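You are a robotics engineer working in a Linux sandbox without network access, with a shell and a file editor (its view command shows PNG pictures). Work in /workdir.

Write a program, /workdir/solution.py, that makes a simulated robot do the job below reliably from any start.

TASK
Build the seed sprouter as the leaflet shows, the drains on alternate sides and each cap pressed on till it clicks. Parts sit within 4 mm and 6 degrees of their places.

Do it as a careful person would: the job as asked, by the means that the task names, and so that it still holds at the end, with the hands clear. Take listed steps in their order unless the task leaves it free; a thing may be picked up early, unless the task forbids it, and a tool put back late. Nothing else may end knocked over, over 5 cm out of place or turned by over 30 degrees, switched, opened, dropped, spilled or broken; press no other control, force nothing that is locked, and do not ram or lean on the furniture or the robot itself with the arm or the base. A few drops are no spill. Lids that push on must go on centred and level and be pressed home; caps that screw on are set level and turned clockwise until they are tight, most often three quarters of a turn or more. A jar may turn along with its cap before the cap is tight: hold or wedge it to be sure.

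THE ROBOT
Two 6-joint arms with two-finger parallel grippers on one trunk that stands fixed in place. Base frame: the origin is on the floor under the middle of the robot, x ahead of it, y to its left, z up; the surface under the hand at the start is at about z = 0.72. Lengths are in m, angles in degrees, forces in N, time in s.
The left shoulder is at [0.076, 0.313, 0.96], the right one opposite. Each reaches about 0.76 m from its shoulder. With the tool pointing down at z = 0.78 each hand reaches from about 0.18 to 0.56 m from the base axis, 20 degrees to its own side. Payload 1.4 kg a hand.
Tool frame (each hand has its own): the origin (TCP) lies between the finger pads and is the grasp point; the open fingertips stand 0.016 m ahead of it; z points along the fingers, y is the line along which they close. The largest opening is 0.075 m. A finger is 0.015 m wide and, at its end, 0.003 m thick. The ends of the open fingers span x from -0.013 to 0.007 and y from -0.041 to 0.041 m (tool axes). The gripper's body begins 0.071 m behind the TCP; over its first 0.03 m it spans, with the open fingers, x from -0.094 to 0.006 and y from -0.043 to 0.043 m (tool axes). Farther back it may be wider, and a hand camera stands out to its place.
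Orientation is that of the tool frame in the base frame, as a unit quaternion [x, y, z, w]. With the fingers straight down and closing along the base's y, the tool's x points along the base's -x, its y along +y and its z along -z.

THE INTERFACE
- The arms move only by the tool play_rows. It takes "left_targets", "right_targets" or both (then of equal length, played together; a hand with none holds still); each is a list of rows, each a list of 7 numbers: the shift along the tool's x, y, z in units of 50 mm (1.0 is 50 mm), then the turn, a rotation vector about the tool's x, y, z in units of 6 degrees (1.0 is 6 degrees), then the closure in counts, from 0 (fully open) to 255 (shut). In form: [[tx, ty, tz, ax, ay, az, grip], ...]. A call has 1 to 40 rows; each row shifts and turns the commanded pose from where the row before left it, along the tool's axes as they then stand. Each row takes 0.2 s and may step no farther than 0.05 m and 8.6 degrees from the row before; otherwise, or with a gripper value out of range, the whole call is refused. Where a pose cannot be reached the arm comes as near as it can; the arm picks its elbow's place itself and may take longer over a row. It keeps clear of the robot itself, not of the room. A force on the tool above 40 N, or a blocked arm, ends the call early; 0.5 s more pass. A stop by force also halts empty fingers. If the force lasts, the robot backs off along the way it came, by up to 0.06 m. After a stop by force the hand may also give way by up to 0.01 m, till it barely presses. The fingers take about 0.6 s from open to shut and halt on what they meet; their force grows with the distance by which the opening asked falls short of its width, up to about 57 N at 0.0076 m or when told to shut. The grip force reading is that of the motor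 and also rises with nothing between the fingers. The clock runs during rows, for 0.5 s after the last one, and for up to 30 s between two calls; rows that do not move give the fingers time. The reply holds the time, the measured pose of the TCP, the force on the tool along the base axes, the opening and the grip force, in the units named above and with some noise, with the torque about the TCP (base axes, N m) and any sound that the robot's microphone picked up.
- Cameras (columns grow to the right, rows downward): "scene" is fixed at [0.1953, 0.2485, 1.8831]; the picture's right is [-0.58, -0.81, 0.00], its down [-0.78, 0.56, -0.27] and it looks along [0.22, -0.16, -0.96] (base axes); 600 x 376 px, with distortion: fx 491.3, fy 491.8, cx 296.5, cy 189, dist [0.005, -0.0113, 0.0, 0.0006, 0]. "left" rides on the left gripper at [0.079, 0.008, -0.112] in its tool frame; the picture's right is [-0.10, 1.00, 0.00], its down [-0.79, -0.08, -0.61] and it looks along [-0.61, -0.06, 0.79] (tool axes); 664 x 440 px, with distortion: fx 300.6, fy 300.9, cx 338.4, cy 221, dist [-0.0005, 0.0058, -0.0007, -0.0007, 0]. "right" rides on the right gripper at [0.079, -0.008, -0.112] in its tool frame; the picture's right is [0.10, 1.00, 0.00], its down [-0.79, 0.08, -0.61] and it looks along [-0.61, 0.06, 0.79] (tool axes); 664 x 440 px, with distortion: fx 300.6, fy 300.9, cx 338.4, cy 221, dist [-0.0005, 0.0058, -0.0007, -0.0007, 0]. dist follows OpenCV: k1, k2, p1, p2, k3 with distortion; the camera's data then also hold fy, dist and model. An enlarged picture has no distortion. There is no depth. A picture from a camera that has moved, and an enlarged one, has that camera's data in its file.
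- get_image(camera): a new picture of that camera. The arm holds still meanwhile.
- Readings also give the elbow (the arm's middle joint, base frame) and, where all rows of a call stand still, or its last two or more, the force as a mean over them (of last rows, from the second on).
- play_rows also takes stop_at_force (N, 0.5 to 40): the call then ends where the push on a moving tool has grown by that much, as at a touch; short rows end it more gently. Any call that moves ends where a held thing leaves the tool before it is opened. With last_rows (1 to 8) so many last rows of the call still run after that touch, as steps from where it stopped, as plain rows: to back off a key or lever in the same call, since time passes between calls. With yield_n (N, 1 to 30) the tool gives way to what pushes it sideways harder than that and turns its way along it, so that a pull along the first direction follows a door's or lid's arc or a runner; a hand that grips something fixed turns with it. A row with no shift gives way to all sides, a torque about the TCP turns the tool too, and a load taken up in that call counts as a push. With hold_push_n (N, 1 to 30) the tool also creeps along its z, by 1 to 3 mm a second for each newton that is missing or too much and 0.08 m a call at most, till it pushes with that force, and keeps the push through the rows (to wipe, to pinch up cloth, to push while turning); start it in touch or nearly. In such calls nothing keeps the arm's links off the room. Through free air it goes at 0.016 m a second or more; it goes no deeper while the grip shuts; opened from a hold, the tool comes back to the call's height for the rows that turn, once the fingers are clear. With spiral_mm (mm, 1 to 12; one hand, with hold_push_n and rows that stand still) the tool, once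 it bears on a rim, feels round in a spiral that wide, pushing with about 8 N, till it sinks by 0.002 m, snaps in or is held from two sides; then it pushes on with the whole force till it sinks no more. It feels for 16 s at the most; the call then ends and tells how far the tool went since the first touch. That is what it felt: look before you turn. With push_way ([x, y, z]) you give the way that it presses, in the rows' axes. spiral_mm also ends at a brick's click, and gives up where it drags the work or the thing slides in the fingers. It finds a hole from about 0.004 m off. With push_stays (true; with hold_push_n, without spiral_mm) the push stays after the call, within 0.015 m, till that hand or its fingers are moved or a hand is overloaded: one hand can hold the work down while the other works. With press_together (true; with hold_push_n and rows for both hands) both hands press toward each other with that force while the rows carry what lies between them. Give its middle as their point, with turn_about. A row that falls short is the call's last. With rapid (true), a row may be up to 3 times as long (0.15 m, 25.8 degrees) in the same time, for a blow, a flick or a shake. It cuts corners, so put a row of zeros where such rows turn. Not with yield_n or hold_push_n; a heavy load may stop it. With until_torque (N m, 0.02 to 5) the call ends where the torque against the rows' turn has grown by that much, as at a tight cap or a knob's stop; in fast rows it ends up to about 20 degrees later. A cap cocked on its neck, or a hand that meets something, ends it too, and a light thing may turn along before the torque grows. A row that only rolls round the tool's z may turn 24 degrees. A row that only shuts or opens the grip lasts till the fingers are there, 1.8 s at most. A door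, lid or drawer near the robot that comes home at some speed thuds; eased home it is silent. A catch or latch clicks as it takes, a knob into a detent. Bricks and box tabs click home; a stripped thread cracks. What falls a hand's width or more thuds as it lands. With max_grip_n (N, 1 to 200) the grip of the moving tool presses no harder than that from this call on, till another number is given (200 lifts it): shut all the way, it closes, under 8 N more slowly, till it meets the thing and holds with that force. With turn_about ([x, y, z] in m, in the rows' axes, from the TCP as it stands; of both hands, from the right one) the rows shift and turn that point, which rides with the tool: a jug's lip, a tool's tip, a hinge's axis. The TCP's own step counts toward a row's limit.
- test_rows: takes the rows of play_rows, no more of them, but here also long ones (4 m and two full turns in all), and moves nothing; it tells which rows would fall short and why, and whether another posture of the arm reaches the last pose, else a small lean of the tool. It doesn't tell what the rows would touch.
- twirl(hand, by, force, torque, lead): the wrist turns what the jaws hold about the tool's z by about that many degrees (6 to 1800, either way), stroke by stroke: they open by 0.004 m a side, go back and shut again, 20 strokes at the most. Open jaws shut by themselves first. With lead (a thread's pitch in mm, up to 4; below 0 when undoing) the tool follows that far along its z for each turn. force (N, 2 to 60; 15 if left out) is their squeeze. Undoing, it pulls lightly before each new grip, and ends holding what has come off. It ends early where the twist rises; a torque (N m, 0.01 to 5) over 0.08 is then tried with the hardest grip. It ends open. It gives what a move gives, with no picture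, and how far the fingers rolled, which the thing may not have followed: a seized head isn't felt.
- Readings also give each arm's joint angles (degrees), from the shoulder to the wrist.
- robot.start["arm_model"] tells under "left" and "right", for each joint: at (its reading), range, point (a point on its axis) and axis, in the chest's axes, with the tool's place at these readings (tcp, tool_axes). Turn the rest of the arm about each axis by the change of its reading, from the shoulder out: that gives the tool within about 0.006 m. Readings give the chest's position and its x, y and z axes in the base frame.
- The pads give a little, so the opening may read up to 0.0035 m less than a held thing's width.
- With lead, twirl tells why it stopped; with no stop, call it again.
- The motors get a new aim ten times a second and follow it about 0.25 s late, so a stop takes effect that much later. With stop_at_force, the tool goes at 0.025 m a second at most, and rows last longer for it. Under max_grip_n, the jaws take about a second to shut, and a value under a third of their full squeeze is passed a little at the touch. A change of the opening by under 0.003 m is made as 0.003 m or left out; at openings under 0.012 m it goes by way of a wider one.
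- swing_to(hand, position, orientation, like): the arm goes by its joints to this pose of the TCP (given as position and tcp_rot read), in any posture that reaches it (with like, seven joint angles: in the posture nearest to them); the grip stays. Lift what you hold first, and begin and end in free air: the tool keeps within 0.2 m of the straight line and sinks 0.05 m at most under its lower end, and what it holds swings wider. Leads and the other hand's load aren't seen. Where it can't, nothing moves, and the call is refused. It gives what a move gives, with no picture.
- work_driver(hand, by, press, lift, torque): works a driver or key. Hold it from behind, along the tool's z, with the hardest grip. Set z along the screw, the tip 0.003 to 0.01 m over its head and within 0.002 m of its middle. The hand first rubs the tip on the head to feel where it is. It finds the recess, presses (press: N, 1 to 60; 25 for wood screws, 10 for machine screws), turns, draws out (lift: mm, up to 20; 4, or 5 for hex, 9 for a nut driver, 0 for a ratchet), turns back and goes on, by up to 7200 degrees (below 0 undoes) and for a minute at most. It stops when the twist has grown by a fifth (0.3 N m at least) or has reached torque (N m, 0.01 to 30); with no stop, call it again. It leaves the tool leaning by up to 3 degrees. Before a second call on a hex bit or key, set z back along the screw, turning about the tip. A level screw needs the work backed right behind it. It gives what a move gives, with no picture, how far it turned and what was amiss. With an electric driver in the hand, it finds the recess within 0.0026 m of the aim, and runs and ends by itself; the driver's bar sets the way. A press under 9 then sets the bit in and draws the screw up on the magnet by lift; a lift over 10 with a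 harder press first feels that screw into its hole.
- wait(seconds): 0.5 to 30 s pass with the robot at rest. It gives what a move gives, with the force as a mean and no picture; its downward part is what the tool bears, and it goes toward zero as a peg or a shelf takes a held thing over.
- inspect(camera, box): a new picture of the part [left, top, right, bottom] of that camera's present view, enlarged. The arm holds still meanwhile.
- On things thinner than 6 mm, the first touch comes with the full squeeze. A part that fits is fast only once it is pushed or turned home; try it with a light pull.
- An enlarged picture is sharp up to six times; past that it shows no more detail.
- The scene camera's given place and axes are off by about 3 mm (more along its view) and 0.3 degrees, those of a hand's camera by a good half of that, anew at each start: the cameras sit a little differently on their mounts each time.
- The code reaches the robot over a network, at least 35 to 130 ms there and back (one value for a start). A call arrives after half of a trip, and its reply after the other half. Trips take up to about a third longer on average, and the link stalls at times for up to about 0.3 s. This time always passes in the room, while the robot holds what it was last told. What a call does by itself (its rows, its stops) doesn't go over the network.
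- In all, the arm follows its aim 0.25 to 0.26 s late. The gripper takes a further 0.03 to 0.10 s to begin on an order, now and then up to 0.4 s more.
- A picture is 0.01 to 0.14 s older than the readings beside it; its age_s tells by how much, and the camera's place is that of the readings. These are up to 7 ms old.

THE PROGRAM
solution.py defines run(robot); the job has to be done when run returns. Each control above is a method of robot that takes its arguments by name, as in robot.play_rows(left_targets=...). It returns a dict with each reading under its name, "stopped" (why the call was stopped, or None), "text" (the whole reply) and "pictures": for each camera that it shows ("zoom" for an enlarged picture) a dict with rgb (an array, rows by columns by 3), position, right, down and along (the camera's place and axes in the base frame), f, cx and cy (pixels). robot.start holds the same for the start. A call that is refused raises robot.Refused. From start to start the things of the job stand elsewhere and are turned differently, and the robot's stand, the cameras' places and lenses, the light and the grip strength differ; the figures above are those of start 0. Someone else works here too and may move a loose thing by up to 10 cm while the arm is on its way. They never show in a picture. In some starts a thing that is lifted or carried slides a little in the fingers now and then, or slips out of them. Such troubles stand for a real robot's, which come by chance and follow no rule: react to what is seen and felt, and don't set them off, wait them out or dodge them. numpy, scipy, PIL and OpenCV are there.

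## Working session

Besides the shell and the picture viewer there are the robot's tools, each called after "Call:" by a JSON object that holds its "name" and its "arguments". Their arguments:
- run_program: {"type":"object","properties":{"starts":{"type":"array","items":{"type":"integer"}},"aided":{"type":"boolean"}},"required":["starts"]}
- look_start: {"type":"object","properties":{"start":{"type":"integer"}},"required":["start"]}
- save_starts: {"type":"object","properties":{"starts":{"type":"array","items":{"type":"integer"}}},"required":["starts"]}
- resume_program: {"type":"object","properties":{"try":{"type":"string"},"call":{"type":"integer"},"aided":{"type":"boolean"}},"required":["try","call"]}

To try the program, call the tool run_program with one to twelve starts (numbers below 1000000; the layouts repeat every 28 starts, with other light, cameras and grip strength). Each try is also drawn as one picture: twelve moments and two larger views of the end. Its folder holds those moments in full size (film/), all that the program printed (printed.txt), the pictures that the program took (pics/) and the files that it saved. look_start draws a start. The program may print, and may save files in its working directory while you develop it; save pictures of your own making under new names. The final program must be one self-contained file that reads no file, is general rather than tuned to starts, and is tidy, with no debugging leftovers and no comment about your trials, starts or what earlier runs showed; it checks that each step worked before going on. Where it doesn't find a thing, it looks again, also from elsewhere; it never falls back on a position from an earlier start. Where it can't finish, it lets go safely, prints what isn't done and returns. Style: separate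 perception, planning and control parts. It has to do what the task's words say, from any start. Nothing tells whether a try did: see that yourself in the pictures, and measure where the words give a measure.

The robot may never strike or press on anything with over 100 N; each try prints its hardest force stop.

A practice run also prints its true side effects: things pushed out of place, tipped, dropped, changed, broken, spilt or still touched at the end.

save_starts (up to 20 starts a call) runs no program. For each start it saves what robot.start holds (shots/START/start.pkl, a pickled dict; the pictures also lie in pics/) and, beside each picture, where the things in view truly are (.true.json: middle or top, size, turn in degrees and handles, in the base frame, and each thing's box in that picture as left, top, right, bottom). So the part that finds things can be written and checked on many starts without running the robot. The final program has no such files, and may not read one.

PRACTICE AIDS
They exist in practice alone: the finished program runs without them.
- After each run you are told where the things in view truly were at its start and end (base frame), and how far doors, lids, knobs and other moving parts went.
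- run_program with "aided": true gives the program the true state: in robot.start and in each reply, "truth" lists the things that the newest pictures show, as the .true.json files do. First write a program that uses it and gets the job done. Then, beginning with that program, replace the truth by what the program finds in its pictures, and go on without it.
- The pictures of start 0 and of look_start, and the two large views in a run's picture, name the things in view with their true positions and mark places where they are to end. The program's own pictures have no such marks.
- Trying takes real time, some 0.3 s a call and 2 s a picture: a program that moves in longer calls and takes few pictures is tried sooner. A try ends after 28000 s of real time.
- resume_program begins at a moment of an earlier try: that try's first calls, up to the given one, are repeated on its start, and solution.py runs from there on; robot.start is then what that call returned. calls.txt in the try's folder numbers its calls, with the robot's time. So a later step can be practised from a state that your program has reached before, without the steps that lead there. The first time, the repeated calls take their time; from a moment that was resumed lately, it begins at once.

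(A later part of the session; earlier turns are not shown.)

```bash
cd /workdir && cat dev/p7_*.py
```

```text
# Poses to look from: swing toward the arm's own side, distance from its axis, height and lean.
VIEWPOINTS = {"left": ((-42, 0.25, 1.0, 3), (-12, 0.23, 1.01, 0), (22, 0.22, 1.01, 0), (14, 0.40, 1.0, 15), (-12, 0.42, 1.0, 15),
                       (-35, 0.42, 1.0, 15)),
              "right": ((-5, 0.23, 1.01, 0), (-40, 0.25, 1.0, 3), (-28, 0.42, 1.0, 15), (0, 0.42, 1.0, 15))}
PARKED = (10, 0.23, 0.99, 10)
KIT = [DISH, SEED_TRAY, SEED_TRAY, SEED_TRAY, WATER_TRAY, LID, holder_shape(HOLDER_SLOTS), VENT_CAP] + [SIPHON_CAP] * 4


def viewpoint(hand, swing, distance, z, lean):
    heading = ARMS[hand].side * swing * DEG
    return tool_pose(np.r_[ARMS[hand].base[:2] + distance * rot_z(heading)[:2, 0], z], heading, lean * DEG)


class Scout:
    """Moves the cameras about to find the kit's parts, and to find them again when they are gone."""

    def __init__(self, world, eyes, planner, motion):
        self.world, self.eyes, self.planner, self.motion = world, eyes, planner, motion
        self.missing = list(KIT)
        self.last_loss = np.array([0.5, 0.0, TABLE])
        self.dice = np.random.default_rng(0)

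    def park(self, hand):
        self.motion.travel(hand, viewpoint(hand, *PARKED))

    def scan(self, camera):
        count = len(self.world.parts)
        self.eyes.scan(camera, self.missing)
        for part in self.world.parts[count:]:
            self.missing.remove(part.shape)
        self.planner.mark_ground()

    def scan_from(self, hand, view):
        try:
            self.park(other_hand(hand))
            self.motion.grip(hand, 0.0)
            self.motion.travel(hand, viewpoint(hand, *view))
        except Mishap as mishap:
            print(mishap)
        self.scan(hand)

    def survey(self):
        """Looks over the whole table, and ties the scene camera to what was found."""
        for hand in HANDS:
            self.motion.grip(hand, 0.0)
        for hand in HANDS:
            for view in VIEWPOINTS[hand]:
                self.scan_from(hand, view)
        self.park("right")
        for part in self.world.parts:
            if part.shape in (DISH, *TRAYS):
                self.eyes.look("scene", part)

    def search(self):
        """Looks for what is missing: from where the cameras are, from the viewpoints, and from near them."""
        def remoteness(choice):
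            camera = self.world.lens[choice[0]].moved(viewpoint(choice[0], *choice[1]) @ self.world.mount(choice[0]))
            return length(camera.project(self.last_loss) - camera.centre) + 1000 * length(camera.eye - self.last_loss)

        for camera in HANDS + ("scene",):
            if self.missing:
                self.scan(camera)
        choices = sorted(((hand, view) for hand in HANDS for view in VIEWPOINTS[hand] if not self.world.held(hand)), key=remoteness)
        choices += [(hand, view + self.dice.uniform(-1, 1, 4) * (14, 0.04, 0.0, 6)) for hand, view in choices]
        for hand, view in choices:
            if self.missing:
                self.scan_from(hand, view)
        if self.missing:
            self.scan("scene")

    def forget(self, part):
        self.last_loss = self.world.frame(part)[:3, 3]
        self.world.parts.remove(part)
        self.missing.append(part.shape)

    def find_stack(self, camera, top):
        """Looks for the stack, which is not where it was."""
        if not any(self.eyes.follow(eye, top) for eye in (camera, "scene", other_hand(camera))) and not top.built:
            self.forget(top)

    def check_around(self, hand, place, without):
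        """Makes sure that the loose parts near a place, where the hand is about to go down, are still where they were."""
        for part in self.world.loose():
            if part is not without and length((part.frame[:3, 3] - place)[:2]) < 0.17 + part.shape.size[1] / 2:
                there = None
                for camera in (hand, "scene", other_hand(hand)):
                    if not there and self.eyes.in_view(camera, part):
                        there = bool(self.eyes.look(camera, part, nudge(part)))
                if there is False:
                    self.forget(part)
                    raise Mishap(f"the {part.shape.name} has been moved")


class Handler:
    """Takes, drags, sets down and fits single parts, and checks each move in pictures."""

    def __init__(self, world, eyes, planner, motion, scout):
        self.world, self.eyes, self.planner, self.motion, self.scout = world, eyes, planner, motion, scout
        self.wary = True

    def approach(self, part, hand, grasp, heights):
        """Comes down to the grasp by these heights, measuring the part at each."""
        def above(height):
            return shifted(part.frame @ grasp, height * UP)

        self.motion.travel(hand, above(heights[0]))
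        for height in heights:
            within = 1.5 * MM + 0.07 * height
            for _ in range(3):
                self.motion.settle(hand, above(height), within)
                if self.eyes.look(hand, part, nudge(part), 0.62 if height == heights[0] else 0.5) is False:
                    self.scout.forget(part)
                    raise Mishap(f"the {part.shape.name} is not where it was")
                if size_of(step_between(self.world.tool(hand), above(height))) < within:
                    break
            if height == heights[0] and self.wary:
                self.scout.check_around(hand, above(0.0)[:3, 3], part)

    def take(self, source, carry):
        """Takes the part that the source offers, and gives it."""
        world, motion, hand, grasps = self.world, self.motion, carry.hand, grasps_of(source.shape)
        self.scout.park(other_hand(hand))
        motion.grip(hand, grasps.approach)
        self.approach(source.part, hand, source.offset @ carry.grasp, PICK_HEIGHTS[::-1])
        motion.grip(hand, 0.0)
        if not self.holds(hand, source.shape):
            motion.grip(hand, grasps.approach)
            raise Mishap(f"the fingers missed the {source.shape.name}")
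        part = source.part
        if source.rest:
            part.shape, part = source.rest, world.add(source.shape, source.frame, spread(MM, DEG))
        world.pinch(part, hand, carry.grasp)
        motion.lift(hand, PICK_HEIGHTS[-1])
        self.see_held(hand, part)
        return part

    def drag(self, part, carry):
        """Draws the part over the table with the tips of the shut fingers."""
        motion, hand = self.motion, carry.hand
        self.scout.park(other_hand(hand))
        motion.grip(hand, 0.0)
        self.approach(part, hand, carry.grasp, (PICK_HEIGHTS[-1], 25 * MM, 6 * MM))
        motion.sink(hand, (self.world.tool(hand) - part.frame @ carry.grasp)[2, 3] + 3.5 * MM)
        start = self.world.read[hand]
        motion.push(hand, [start], 3.0)
        motion.push(hand, [shifted(start, share * (carry.seat.frame - part.frame)[:3, 3]) for share in np.linspace(0, 1.1, 6)], 3.0)
        motion.lift(hand, PICK_HEIGHTS[-1])
        self.scout.forget(part)

    def holds(self, hand, shape):
        opening = self.world.opening[hand]
        return opening > 0.8 * MM and abs(opening - grasps_of(shape).width) < 3.6 * MM

    def see_held(self, camera, part):
        """Measures a held part, which may have slid a little or far. Tells what a look tells."""
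        self.feel_held(part)
        seen = self.eyes.look(camera, part, slide(part))
        return self.eyes.look(camera, part, slide(part, 2.5)) if seen is False else seen

    def feel_held(self, part):
        if not self.holds(part.hand, part.shape):
            raise Mishap(f"the {part.shape.name} slipped out")

    def miss(self, part, seat, height=0.0):
        """The step from this height over the seat to where the part is."""
        step = step_between(shifted(seat.frame, height * UP), self.world.frame(part))
        step[5] *= bool(part.shape.period)
        return step

    def proud(self, part, seat):
        """How far the highest corner of the part stands over where it should be."""
        return (apply(self.world.frame(part), part.shape.corners) - apply(seat.frame, part.shape.corners))[:, 2].max()

    def bring(self, part, seat, height, within):
        self.motion.settle(part.hand, shifted(seat.frame, height * UP) @ inverse(part.frame), within)

    def lower(self, part, seat, aside=np.zeros(3)):
        """Lowers the part till something bears it. Once inside its seat, it is shifted aside within its play."""
        for _ in range(10):
            left = self.miss(part, seat)[2]
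            if left < -5 * MM or self.motion.lag(part.hand) > (1.2 * MM if left < 2 * MM else 5 * MM):
                break
            inside = left < 5.5 * MM
            self.motion.sink(part.hand, min(7 * MM, max(left + 0.5 * MM, 2 * MM)), aside * inside)
            aside = aside * (not inside)

    def plumb(self, watcher, base):
        """The shift within the next layer's play that keeps the stack's top over the dish."""
        dish = next(part for part in self.world.parts if part.shape is DISH)
        if dish is not base and watcher in HANDS:
            self.world.loosen(dish, on_table(DISH, MM, 0.5 * DEG))
            self.eyes.look(watcher, dish, nudge(dish))
        return np.clip(1.5 * (dish.frame - base.frame)[:3, 3], -2 * MM, 2 * MM) * (1, 1, 0)

    def watch(self, part, base, watcher):
        """Measures the held part against its base, and makes sure that both are as expected."""
        self.feel_held(part)
        seen = there = None
        if part.shape not in (LID, *TRAYS) or watcher not in HANDS:
            there = self.eyes.look(part.hand, base, nudge(base))
        if part.shape not in CAPS:
            seen, there = self.eyes.compare(watcher, part, base)
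        if there is False:
            self.check_base(base, watcher)
        if not seen and self.see_held(watcher, part) is False and watcher in HANDS:
            self.world.loosen(part, slide(part))
            raise Mishap(f"the {part.shape.name} is not seen in the fingers as expected")

    def check_base(self, base, watcher):
        if self.eyes.look(watcher, base, nudge(base)) is False and watcher in HANDS:
            self.scout.find_stack(watcher, base)
            raise Mishap(f"the {base.shape.name} is not where it was")

    def press(self, hand):
        """Presses straight down, harder and harder, till a click is heard or the push is as hard as a cap can need."""
        line = self.world.read[hand]
        for force in np.arange(6.0, 35.0, 3.5):
            line = shifted(line, (self.world.read[hand] - line)[2, 3] * UP)
            if not self.motion.clicked and self.world.force[hand][2] < 31:
                self.motion.push(hand, [line], force)
        self.motion.push(hand, [line], 0.0)

    def let_go(self, part, seat):
        hand = part.hand
        self.world.hand_over(part, None)
        self.motion.grip(hand, grasps_of(part.shape).release)
        self.world.loosen(part, spread(MM, DEG))
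        self.motion.lift(hand, seat.heights[-1])

    def carry_over(self, part, seat):
        """Carries the held part to where its way down to the seat begins."""
        self.scout.park(other_hand(part.hand))
        self.motion.travel(part.hand, shifted(seat.frame, seat.entry * UP) @ inverse(part.frame))
        self.see_held(part.hand, part)

    def set_down(self, part, seat):
        hand = part.hand
        self.carry_over(part, seat)
        if self.wary:
            self.scout.check_around(hand, seat.frame[:3, 3], part)
        self.bring(part, seat, seat.gates[0], 1.5 * MM)
        self.lower(part, seat)
        self.let_go(part, seat)
        self.world.reset(part, levelled(part.frame, TABLE), nudge(part))
        if self.eyes.look(hand, part) is False:
            self.scout.forget(part)

    def post_watcher(self, part, seat):
        """Sets the free hand where its camera sees the seat. Gives the camera that is to watch."""
        watcher = other_hand(part.hand)
        lookout = self.planner.lookout(watcher, part, seat)
        if lookout is None:
            self.scout.park(watcher)
            return "scene"
        self.motion.grip(watcher, 0.0)
        self.motion.travel(watcher, lookout)
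        return watcher

    def align(self, part, seat, watcher):
        """Leads the part down to the seat's last gate, measuring it against the base at each stop."""
        stops = [(seat.entry, 5 * MM), (seat.gates[0] + 10 * MM, 2 * MM)] + [(gate, 0.7 * MM) for gate in seat.gates]
        for height, within in stops:
            for _ in range(4):
                self.bring(part, seat, height, 0.7 * within)
                self.watch(part, seat.base, watcher)
                miss = size_of(self.miss(part, seat, height), part.shape.size[1] / 2)
                if miss < within:
                    break
            if miss > within + MM:
                raise Mishap(f"the {part.shape.name} does not line up")

    def install(self, part, seat):
        """Fits the held part onto its seat, and checks that it sits there."""
        motion, eyes, hand, base = self.motion, self.eyes, part.hand, seat.base
        self.carry_over(part, seat)
        watcher = self.post_watcher(part, seat)
        self.check_base(base, watcher)
        aside = self.plumb(watcher, base) if part.shape in (LID, *TRAYS) else np.zeros(3)
        self.align(part, seat, watcher)
        motion.clicked = False
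        self.lower(part, seat, aside)
        self.watch(part, base, watcher)
        if self.proud(part, seat) > 4 * MM and not motion.clicked:
            motion.lift(hand, seat.gates[0])
            self.world.loosen(part, slide(part, 0.4))
            raise Mishap(f"the {part.shape.name} does not go in")
        if part.shape in CAPS:
            self.press(hand)
        self.let_go(part, seat)
        eyes.look(watcher, base, nudge(base))
        if part.shape in CAPS and motion.clicked:
            self.world.reset(part, seat.frame, spread(0.5 * MM, 0.5 * DEG))
        else:
            self.check_seating(part, seat, (watcher, hand))

    def check_seating(self, part, seat, cameras):
        for slack in (spread(2 * MM, 2 * DEG), spread(7 * MM, 7 * DEG)):
            if any([self.eyes.look(camera, part, slack) for camera in cameras]):
                break
        else:
            self.scout.forget(part)
            raise Mishap(f"the {part.shape.name} is not on its seat")
        if part.shape in CAPS:
            raise Mishap(f"the {part.shape.name} has not clicked")
        miss = self.miss(part, seat)
        if length(miss[:2]) > 2.8 * MM or self.proud(part, seat) > 3 * MM or length(miss[3:]) > 4.5 * DEG:
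            raise Mishap(f"the {part.shape.name} does not sit right")


# The leaflet's steps: the part, and for a tray the side of its drain (degrees from straight ahead).
LEAFLET = [(SEED_TRAY, -90), (DIVIDER, None), (SIPHON_CAP, None), (SEED_TRAY, 90), (DIVIDER, None), (SIPHON_CAP, None),
           (SEED_TRAY, -90), (DIVIDER, None), (SIPHON_CAP, None), (WATER_TRAY, 90), (SIPHON_CAP, None),
           (LID, None), (VENT_CAP, None)]


class Job:
    """Works through the leaflet, with several attempts at each step."""

    ATTEMPTS, DRAGS = 14, 7

    def __init__(self, robot):
        self.world = World(robot.start)
        self.eyes, self.planner = Eyes(robot, self.world), Planner(self.world)
        self.motion = Motion(robot, self.world, self.planner)
        self.scout = Scout(self.world, self.eyes, self.planner, self.motion)
        self.handler = Handler(self.world, self.eyes, self.planner, self.motion, self.scout)
        self.stack, self.drags = [], 0

    def load(self):
        return next((part for part in self.world.parts if part.hand), None)

    def top(self):
        """The part that the next one goes on."""
        if not self.stack and not self.world.loose(DISH):
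            raise Mishap("the dish is not found")
        return (self.stack or self.world.loose(DISH))[-1]

    def clear_way(self, part):
        """Brings the part nearer, if it is out of reach or would be once the sprouter has grown."""
        later = [(TOWER, levelled(self.top().frame, TABLE))]
        if part.shape in (DISH, DIVIDER) or part.shape.colour == "wood" or self.planner.within_reach(part.shape, part.frame, later):
            return
        carry = self.planner.rescue(part, later)
        if carry:
            self.handler.set_down(self.handler.take(Source(part), carry), carry.seat)
        elif part.shape in (LID, *CAPS) and self.drags < self.DRAGS and (carry := self.planner.drag(part, later)):
            self.drags += 1
            self.handler.drag(part, carry)
            self.scout.search()

    def attempt(self, shape, side):
        """Brings a step of the leaflet nearer to its end. Tells whether it is done."""
        self.scout.search()
        if not self.load():
            for part in self.world.loose():
                if part in self.world.parts:
                    self.clear_way(part)
        part, seat = self.load(), seat_on(self.top(), shape, side)
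        if not part:
            source, carry = self.planner.fetch(shape, seat)
            if not carry:
                raise Mishap(f"no {shape.name} is within reach")
            part, seat = self.handler.take(source, carry), carry.seat
        elif self.planner.setbacks % 4 == 3 and part.shape is not DIVIDER:
            seat = None
        seat = seat and part.shape is shape and self.planner.placing(part, [seat])
        if seat and seat.base:
            self.handler.install(part, seat)
            seat.base.built = part.built = True
            self.stack += [part] * (shape in (LID, *TRAYS))
            return True
        self.put_away(part, seat)
        return False

    def put_away(self, part, seat=None):
        """Sets the held part down on the table."""
        seat = seat or self.planner.placing(part, self.planner.rests(part.shape, self.world.frame(part)[:3, 3], self.world.bodies([part])))
        if not seat:
            raise Mishap(f"there is no free place for the {part.shape.name}")
        self.handler.set_down(part, seat)

    def recover(self):
        """Notes what has left the fingers, and gets the hands clear."""
        for hand in HANDS:
            part = self.world.held(hand)
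            if part and not self.handler.holds(hand, part.shape):
                self.scout.forget(part)
            if self.planner.clearance(hand) < 15 * MM:
                self.motion.lift(hand, 55 * MM)

    def persist(self, action, attempts):
        """Repeats an action, recovering from mishaps, till it tells that it is done. Tells whether it did."""
        troubled = False
        for count in range(attempts):
            self.handler.wary, self.planner.setbacks = count < attempts // 2, count
            try:
                if troubled:
                    self.recover()
                troubled = False
                if action():
                    return True
            except Mishap as mishap:
                print(mishap)
                troubled = True
        return False

    def finish(self):
        """Sets down what is still held, and takes both hands away."""
        if self.load():
            self.put_away(self.load())
        for hand in HANDS:
            self.scout.park(hand)
        return True

    def run(self):
        self.persist(lambda: self.scout.survey() or True, 2)
        for index, (shape, side) in enumerate(LEAFLET):
            if not self.persist(lambda: self.attempt(shape, side), self.ATTEMPTS):
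                print("Not done:", ", ".join(shape.name for shape, _ in LEAFLET[index:]))
                break
        else:
            print("The sprouter is built.")
        self.persist(lambda: self.recover() or self.finish(), 3)


def run(robot):
    Job(robot).run()
```

```bash
cd /workdir && cat dev/lib.py dev/dbg.py dev/sub.py dev/t4.py; for f in dev/e1.py dev/e5.py dev/e6.py; do echo "== $f"; cat $f; done; ls tmp | head -50; ls runs | tail -30
```

```text
import glob as _g
for _f in sorted(_g.glob('/workdir/dev/p[0-9]*_*.py'))+['/workdir/dev/dbg.py','/workdir/dev/fits.py']:
    exec(compile(open(_f).read(),_f,'exec'))
import glob, json, pickle, sys, os, time
def load(run,n):
    f=glob.glob(f'/workdir/runs/{run}*/pics/{n:03d}_*.png')[0]
    d=json.load(open(f[:-4]+'.json')); d['rgb']=cv2.imread(f)[:,:,::-1].copy()
    return Picture(d,f.split('_')[-1][:-4])
def overlay(pic,items,scale=1.5,others=(),mask=True):
    im=pic.rgb[:,:,::-1].copy()
    if mask:
        e=cv2.morphologyEx(pic.hidden,cv2.MORPH_GRADIENT,np.ones((2,2),np.uint8))>0; im[e]=(255,255,0)
    im=cv2.resize(im,None,fx=scale,fy=scale,interpolation=cv2.INTER_CUBIC)
    for shape,T in items:
        P,_,K=visible_edges(pic,shape,T,others)
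        for u,k in zip(pic.project(P),K):
            cv2.circle(im,tuple(np.round(((u+0.5)*scale-0.5)*16).astype(int).tolist()),14,[(255,0,255),(255,60,0),(0,0,160)][k],-1,cv2.LINE_AA,4)
    return im
def fmt(step): return '[%s] mm [%s] deg'%(' '.join('%5.1f'%x for x in step[:3]/MM),' '.join('%5.2f'%x for x in step[3:]/DEG))
def truth_pose(t):
    return upright(t['centre'][0],t['centre'][1],t['foot_top_z'][0],t['yaw']*DEG)
SHAPES={'green seed tray':SEED_TRAY,'blue water tray':WATER_TRAY,'white drip dish':DISH,'sprouter lid':LID,'red siphon cap':SIPHON_CAP,'yellow vent cap':VENT_CAP,'white tray divider':DIVIDER,'divider holder':holder_shape(HOLDER_SLOTS)}
sys.path.insert(0,'/workdir')
from tools import montage
def scatter(panels,cols=3,size=(380,300),path='/workdir/tmp/a.png'):
    ims=[]
    for title,series in panels:
        im=np.full((size[1],size[0],3),255,np.uint8); allp=np.vstack([np.c_[x,y] for x,y in series]); lo,hi=allp.min(0),allp.max(0); hi=np.maximum(hi,lo+1e-9)
        f=lambda p:tuple(int(v) for v in (20+(p[0]-lo[0])/(hi[0]-lo[0])*(size[0]-40),size[1]-20-(p[1]-lo[1])/(hi[1]-lo[1])*(size[1]-50)))
        cv2.line(im,f((lo[0],0)),f((hi[0],0)),(200,200,200)); cv2.line(im,f((0,lo[1])),f((0,hi[1])),(200,200,200))
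        for k,(x,y) in enumerate(series):
            for p in zip(x,y): cv2.circle(im,f(p),2,[(200,0,0),(0,0,220),(0,150,0),(0,150,200),(150,0,150),(0,0,0)][k%6],-1)
        cv2.putText(im,'%s x %.3g..%.3g y %.3g..%.3g'%(title,lo[0],hi[0],lo[1],hi[1]),(4,14),0,0.42,(0,0,0),1); ims.append(im)
    montage(ims,path,cols)
def sub(f,pairs):
    s=open(f).read()
    for a,b in pairs:
        assert a in s,(f,a)
        s=s.replace(a,b)
    open(f,'w').write(s)
def between(f,a,b,new):
    s=open(f).read(); i=s.index(a); j=s.index(b,i+1) if b else len(s)
    open(f,'w').write(s[:i]+new+s[j:])
from lib import *
exec(open('layouts.py').read())
def put(w,h,T): w.read[h]=T
REST={h:viewpoint(h,*PARKED) for h in HANDS}
for s in map(int,sys.argv[1:]):
    t0=time.time()
    w=true_world(s); P=Planner(w); P.mark_ground(); top=w.loose(DISH)[0]; top.built=True
    for h in HANDS: put(w,h,REST[h]); w.opening[h]=0.0
    out=[]; later=[(TOWER,top.frame)]
    for sh,side in LEAFLET:
        for p in w.loose():
            if p.shape.colour!='wood' and not P.within_reach(p.shape,p.frame,later):
                c=P.rescue(p,later); tag='rescue'
                if not c and p.shape in (LID,*CAPS): c=P.drag(p,later); tag='drag'
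                out.append('[%s %s %s]'%(tag,p.shape.name,c and '%s%.1f/%d'%(c.hand[0],c.cost,round(math.acos(-c.grasp[2,2])/DEG))))
                if c: p.frame=c.seat.frame
        seat=seat_on(top,sh,side); src,c=P.fetch(sh,seat); tag=''
        if not c: out.append('FAIL '+sh.name); continue
        p=src.part
        if src.rest: p.shape=src.rest; p=w.add(sh,src.frame,spread(MM,DEG))
        if c.seat.base is None:
            p.frame=c.seat.frame; c2=P.carry(sh,p.frame,seat,w.bodies([p])); tag='R%.1f/%d:'%(c.cost,round(math.acos(-c.grasp[2,2])/DEG)); c=c2
        h=c.hand; o=other_hand(h); lean=math.acos(-c.grasp[2,2])/DEG
        w.opening[h]=grasps_of(sh).approach
        T=shifted(p.frame@c.grasp,0.07*UP); r1=P.route(h,T); put(w,h,T)
        p.hand=h; p.frame=inverse(c.grasp); w.opening[h]=grasps_of(sh).width
        T=shifted(c.seat.frame@c.grasp,c.seat.entry*UP); r3=P.route(h,T); put(w,h,T)
        L=P.lookout(o,p,c.seat); r2=0
        if L is not None: r2=P.route(o,L); put(w,o,L)
        put(w,h,shifted(c.seat.frame@c.grasp,c.seat.heights[-1]*UP))
        p.hand=None; p.frame=c.seat.frame; p.built=True
        r4=P.route(o,REST[o]); put(w,o,REST[o]); w.opening[h]=0; r5=P.route(h,REST[h]); put(w,h,REST[h])
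        if sh in (LID,*TRAYS): top=p
        out.append('%s%s%s%.1f/%d'%(tag,sh.name[:2],h[0].upper(),c.cost,round(lean))+(' NOLOOK' if L is None else '')+''.join(' NOROUTE%d'%i for i,r in enumerate((r1,r2,r3,r4,r5)) if r is None))
    print(s,' '.join(out),'%.0fs'%(time.time()-t0),flush=True)
== dev/e1.py
# e1.py run...: true tool error from refits of standing parts -> tmp/err_RUN.pkl
from lib import *
from k1 import plays
exec(open('layouts.py').read())
for run in sys.argv[1:]:
    start=int(run.split('start')[1])%28
    w=true_world(start); truth=[(p.shape,p.frame) for p in w.parts]
    dish=[F for s,F in truth if s is DISH][0]
    d=glob.glob(f'/workdir/runs/{run}*')[0]
    P,S=pickle.loads(zlib.decompress(open(d+'/plays.bin','rb').read()))
    rd=lambda r,h: pose(Rotation.from_quat(r[h+'_tcp_rot']).as_matrix(),r[h+'_position'])
    mount={}
    for h in HANDS:
        j=json.load(open(d+'/pics/000_%s.json'%h)); j['rgb']=np.zeros((4,4,3),np.uint8); mount[h]=inverse(rd(S,h))@Picture(j,h).read_pose
    out=[]; seen=set(); last={}
    for r in records(run):
        if r.cam not in HANDS or r.shape in (DIVIDER,*CAPS) or (r.n,r.shape.name) in seen: continue
        before=[p for p in P if p[0]<=r.n]
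        if not before: continue
        n,k,rep=before[-1]
        grip={h:([p[1][h+'_targets'][-1][6] for p in before if h+'_targets' in p[1]] or [0])[-1] for h in HANDS}
        holding={h:grip[h]==255 and rep[h+'_opening']>MM for h in HANDS}
        if any(holding[h] and length(np.array(rep[h+'_position'])-r.frame[:3,3])<0.1 and r.shape.name!='drip dish' and (r.frame[2,3]>rep[h+'_position'][2]-0.05) for h in HANDS): continue
        q=np.array(rep[r.cam+'_joint angles'])
        key=(r.cam,r.shape.name)
        if key in last and np.abs(q-last[key]).max()<2.0: continue
        p=picture_of(r)
        f=fit_edges(p,r.shape,r.frame,spread(2.5*MM,1.5*DEG),r.others)
        if f.seen<90 or f.main<0.85 or f.minor<0.55: continue
        f=fit_edges(p,r.shape,f.frame,spread(1.5*MM,1.5*DEG),r.others)
        seen.add((r.n,r.shape.name)); last[key]=q
        z=r.frame[2,3]-TABLE; kind='table'
        if z>20*MM:
            k=round((z-39*MM)/(35*MM)); T=shifted(dish,(39+35*k)*MM*UP); kind='stack'; per=90*DEG
        else:
            c=[F for s,F in truth if s.name==r.shape.name and length((F-r.frame)[:2,3])<25*MM]
            if not c: continue
            T=c[0]; per=90*DEG
        T=T@pose(rot_z(per*round(wrap(yaw_of(r.frame)-yaw_of(T))/per)))
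        if abs(wrap(yaw_of(T)-yaw_of(r.frame)))>5*DEG or length((T-r.frame)[:2,3])>25*MM: continue
        cam=T@inverse(f.frame)@p.pose
        read=p.read_pose@inverse(mount[r.cam]); tool=cam@inverse(mount[r.cam])
        out.append(dict(n=r.n,hand=r.cam,shape=r.shape.name,kind=kind,q=ARMS[r.cam].solve(read),read=read,tool=tool,est=p.pose@inverse(mount[r.cam]),info=f.information,T=T,holding=holding[r.cam],F=rep[r.cam+'_force']))
    pickle.dump(out,open('/workdir/tmp/err_%s.pkl'%run,'wb')); print(run,len(out),flush=True)
== dev/e5.py
from e4 import *
keys,X=pickle.load(open('/workdir/tmp/X.pkl','rb'))
np.set_printoptions(precision=2)
A=np.c_[X[:,3:6]/DEG,np.ones(len(X))]
for name,i,u in (('j1',0,DEG),('j2',1,DEG),('j3',2,DEG),('mx',6,MM),('my',7,MM),('mz',8,MM),('bx',12,MM),('by',13,MM),('bz',14,MM)):
    c,*_=np.linalg.lstsq(A,X[:,i]/u,rcond=None); print(name,c,'rest %.2f'%np.std(X[:,i]/u-A@c))
def torques(d):
    arm=ARMS[d['hand']]; T,P,Ax=arm.chain(d['q']); com=apply(T,[-0.035,0,-0.10]); g=np.array([0,0,-9.8])
    return np.array([np.cross(com-P[j],0.8*g)@Ax[j] for j in range(6)])
pan={k:[] for k in range(9)}
for k,x in zip(keys,X):
    S=ALL[k]; arm=ARMS[k[1]]
    R=[];Tq=[];Q=[]
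    for d in S:
        e=step_between(model(d,x),d['tool']); J=arm.jacobian(d['q']+x[:6])
        R.append(np.linalg.solve(J[3:,3:],e[3:])/DEG); Tq.append(torques(d)); Q.append(d['q']/DEG)
    R=np.clip(np.array(R),-2,2);Tq=np.array(Tq);Q=np.array(Q)
    for j in range(3):
        pan[j].append((Tq[:,3+j],R[:,j])); pan[3+j].append((Q[:,3+j],R[:,j])); pan[6+j].append((Q[:,0],R[:,j]))
scatter([('r%d vs %s'%(4+j%3,('tau','q','swing')[j//3]),pan[j]) for j in range(9)])
== dev/e6.py
from e4 import *
from k1 import plays
def model2(d,x):
    arm=ARMS[d['hand']]; B=pose(None,arm.base)
    return arm.chain(arm.solve(B@nudged(pose(),x[12:18])@inverse(B)@d['read'])+x[:6])[0]@nudged(pose(),x[6:12])
sd=np.r_[[8*DEG]*6,[2*MM]*3,[.25*DEG]*3,[50*MM]*3,[.6*DEG]*3]
for k in [('12','right'),('6','left'),('5','right'),('28','right'),('4','left')]:
    for m in (model,model2):
        x,res=fit(ALL[k],sd,m); E=np.array([r[0] for r in res])
        print(k,m.__name__,'j',x[:6]/DEG,'m',x[6:9]/MM,'base',x[12:15]/MM,x[15:]/DEG,'res',np.median(np.abs(E[:,:3]),0)*1.48/MM,'chi %.2f'%np.median([r[1] for r in res]))
for run in ('017_start12','017_start6'):
    P=plays(run)
    for h in HANDS:
        d=np.array([ARMS[h].solve(p[3])-p[6][[0,1,3,4,5,6]]*[1,1,1,1,1,1] for p in P if p[1]==h]); print(run,h,np.median(d,0)/DEG,d.std(0)/DEG)
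T7.pkl
X.pkl
a.png
a1.pkl
b.png
e1a.txt
err_017_start10.pkl
err_017_start11.pkl
err_017_start12.pkl
err_017_start28.pkl
err_017_start29.pkl
err_017_start31.pkl
err_017_start4.pkl
err_017_start5.pkl
err_017_start6.pkl
err_017_start7.pkl
err_017_start8.pkl
err_017_start9.pkl
o1
o2
sol_a.py
011_start1
011_start2
011_start3
012_start0
012_start3
013_start0
013_start3
014_start1
014_start13
014_start2
014_start3
014_start5
014_start8
015_start0
015_start5
016_start5
016_start7
016_start8
017_start10
017_start11
017_start12
017_start28
017_start29
017_start31
017_start4
017_start5
017_start6
017_start7
017_start8
017_start9
```

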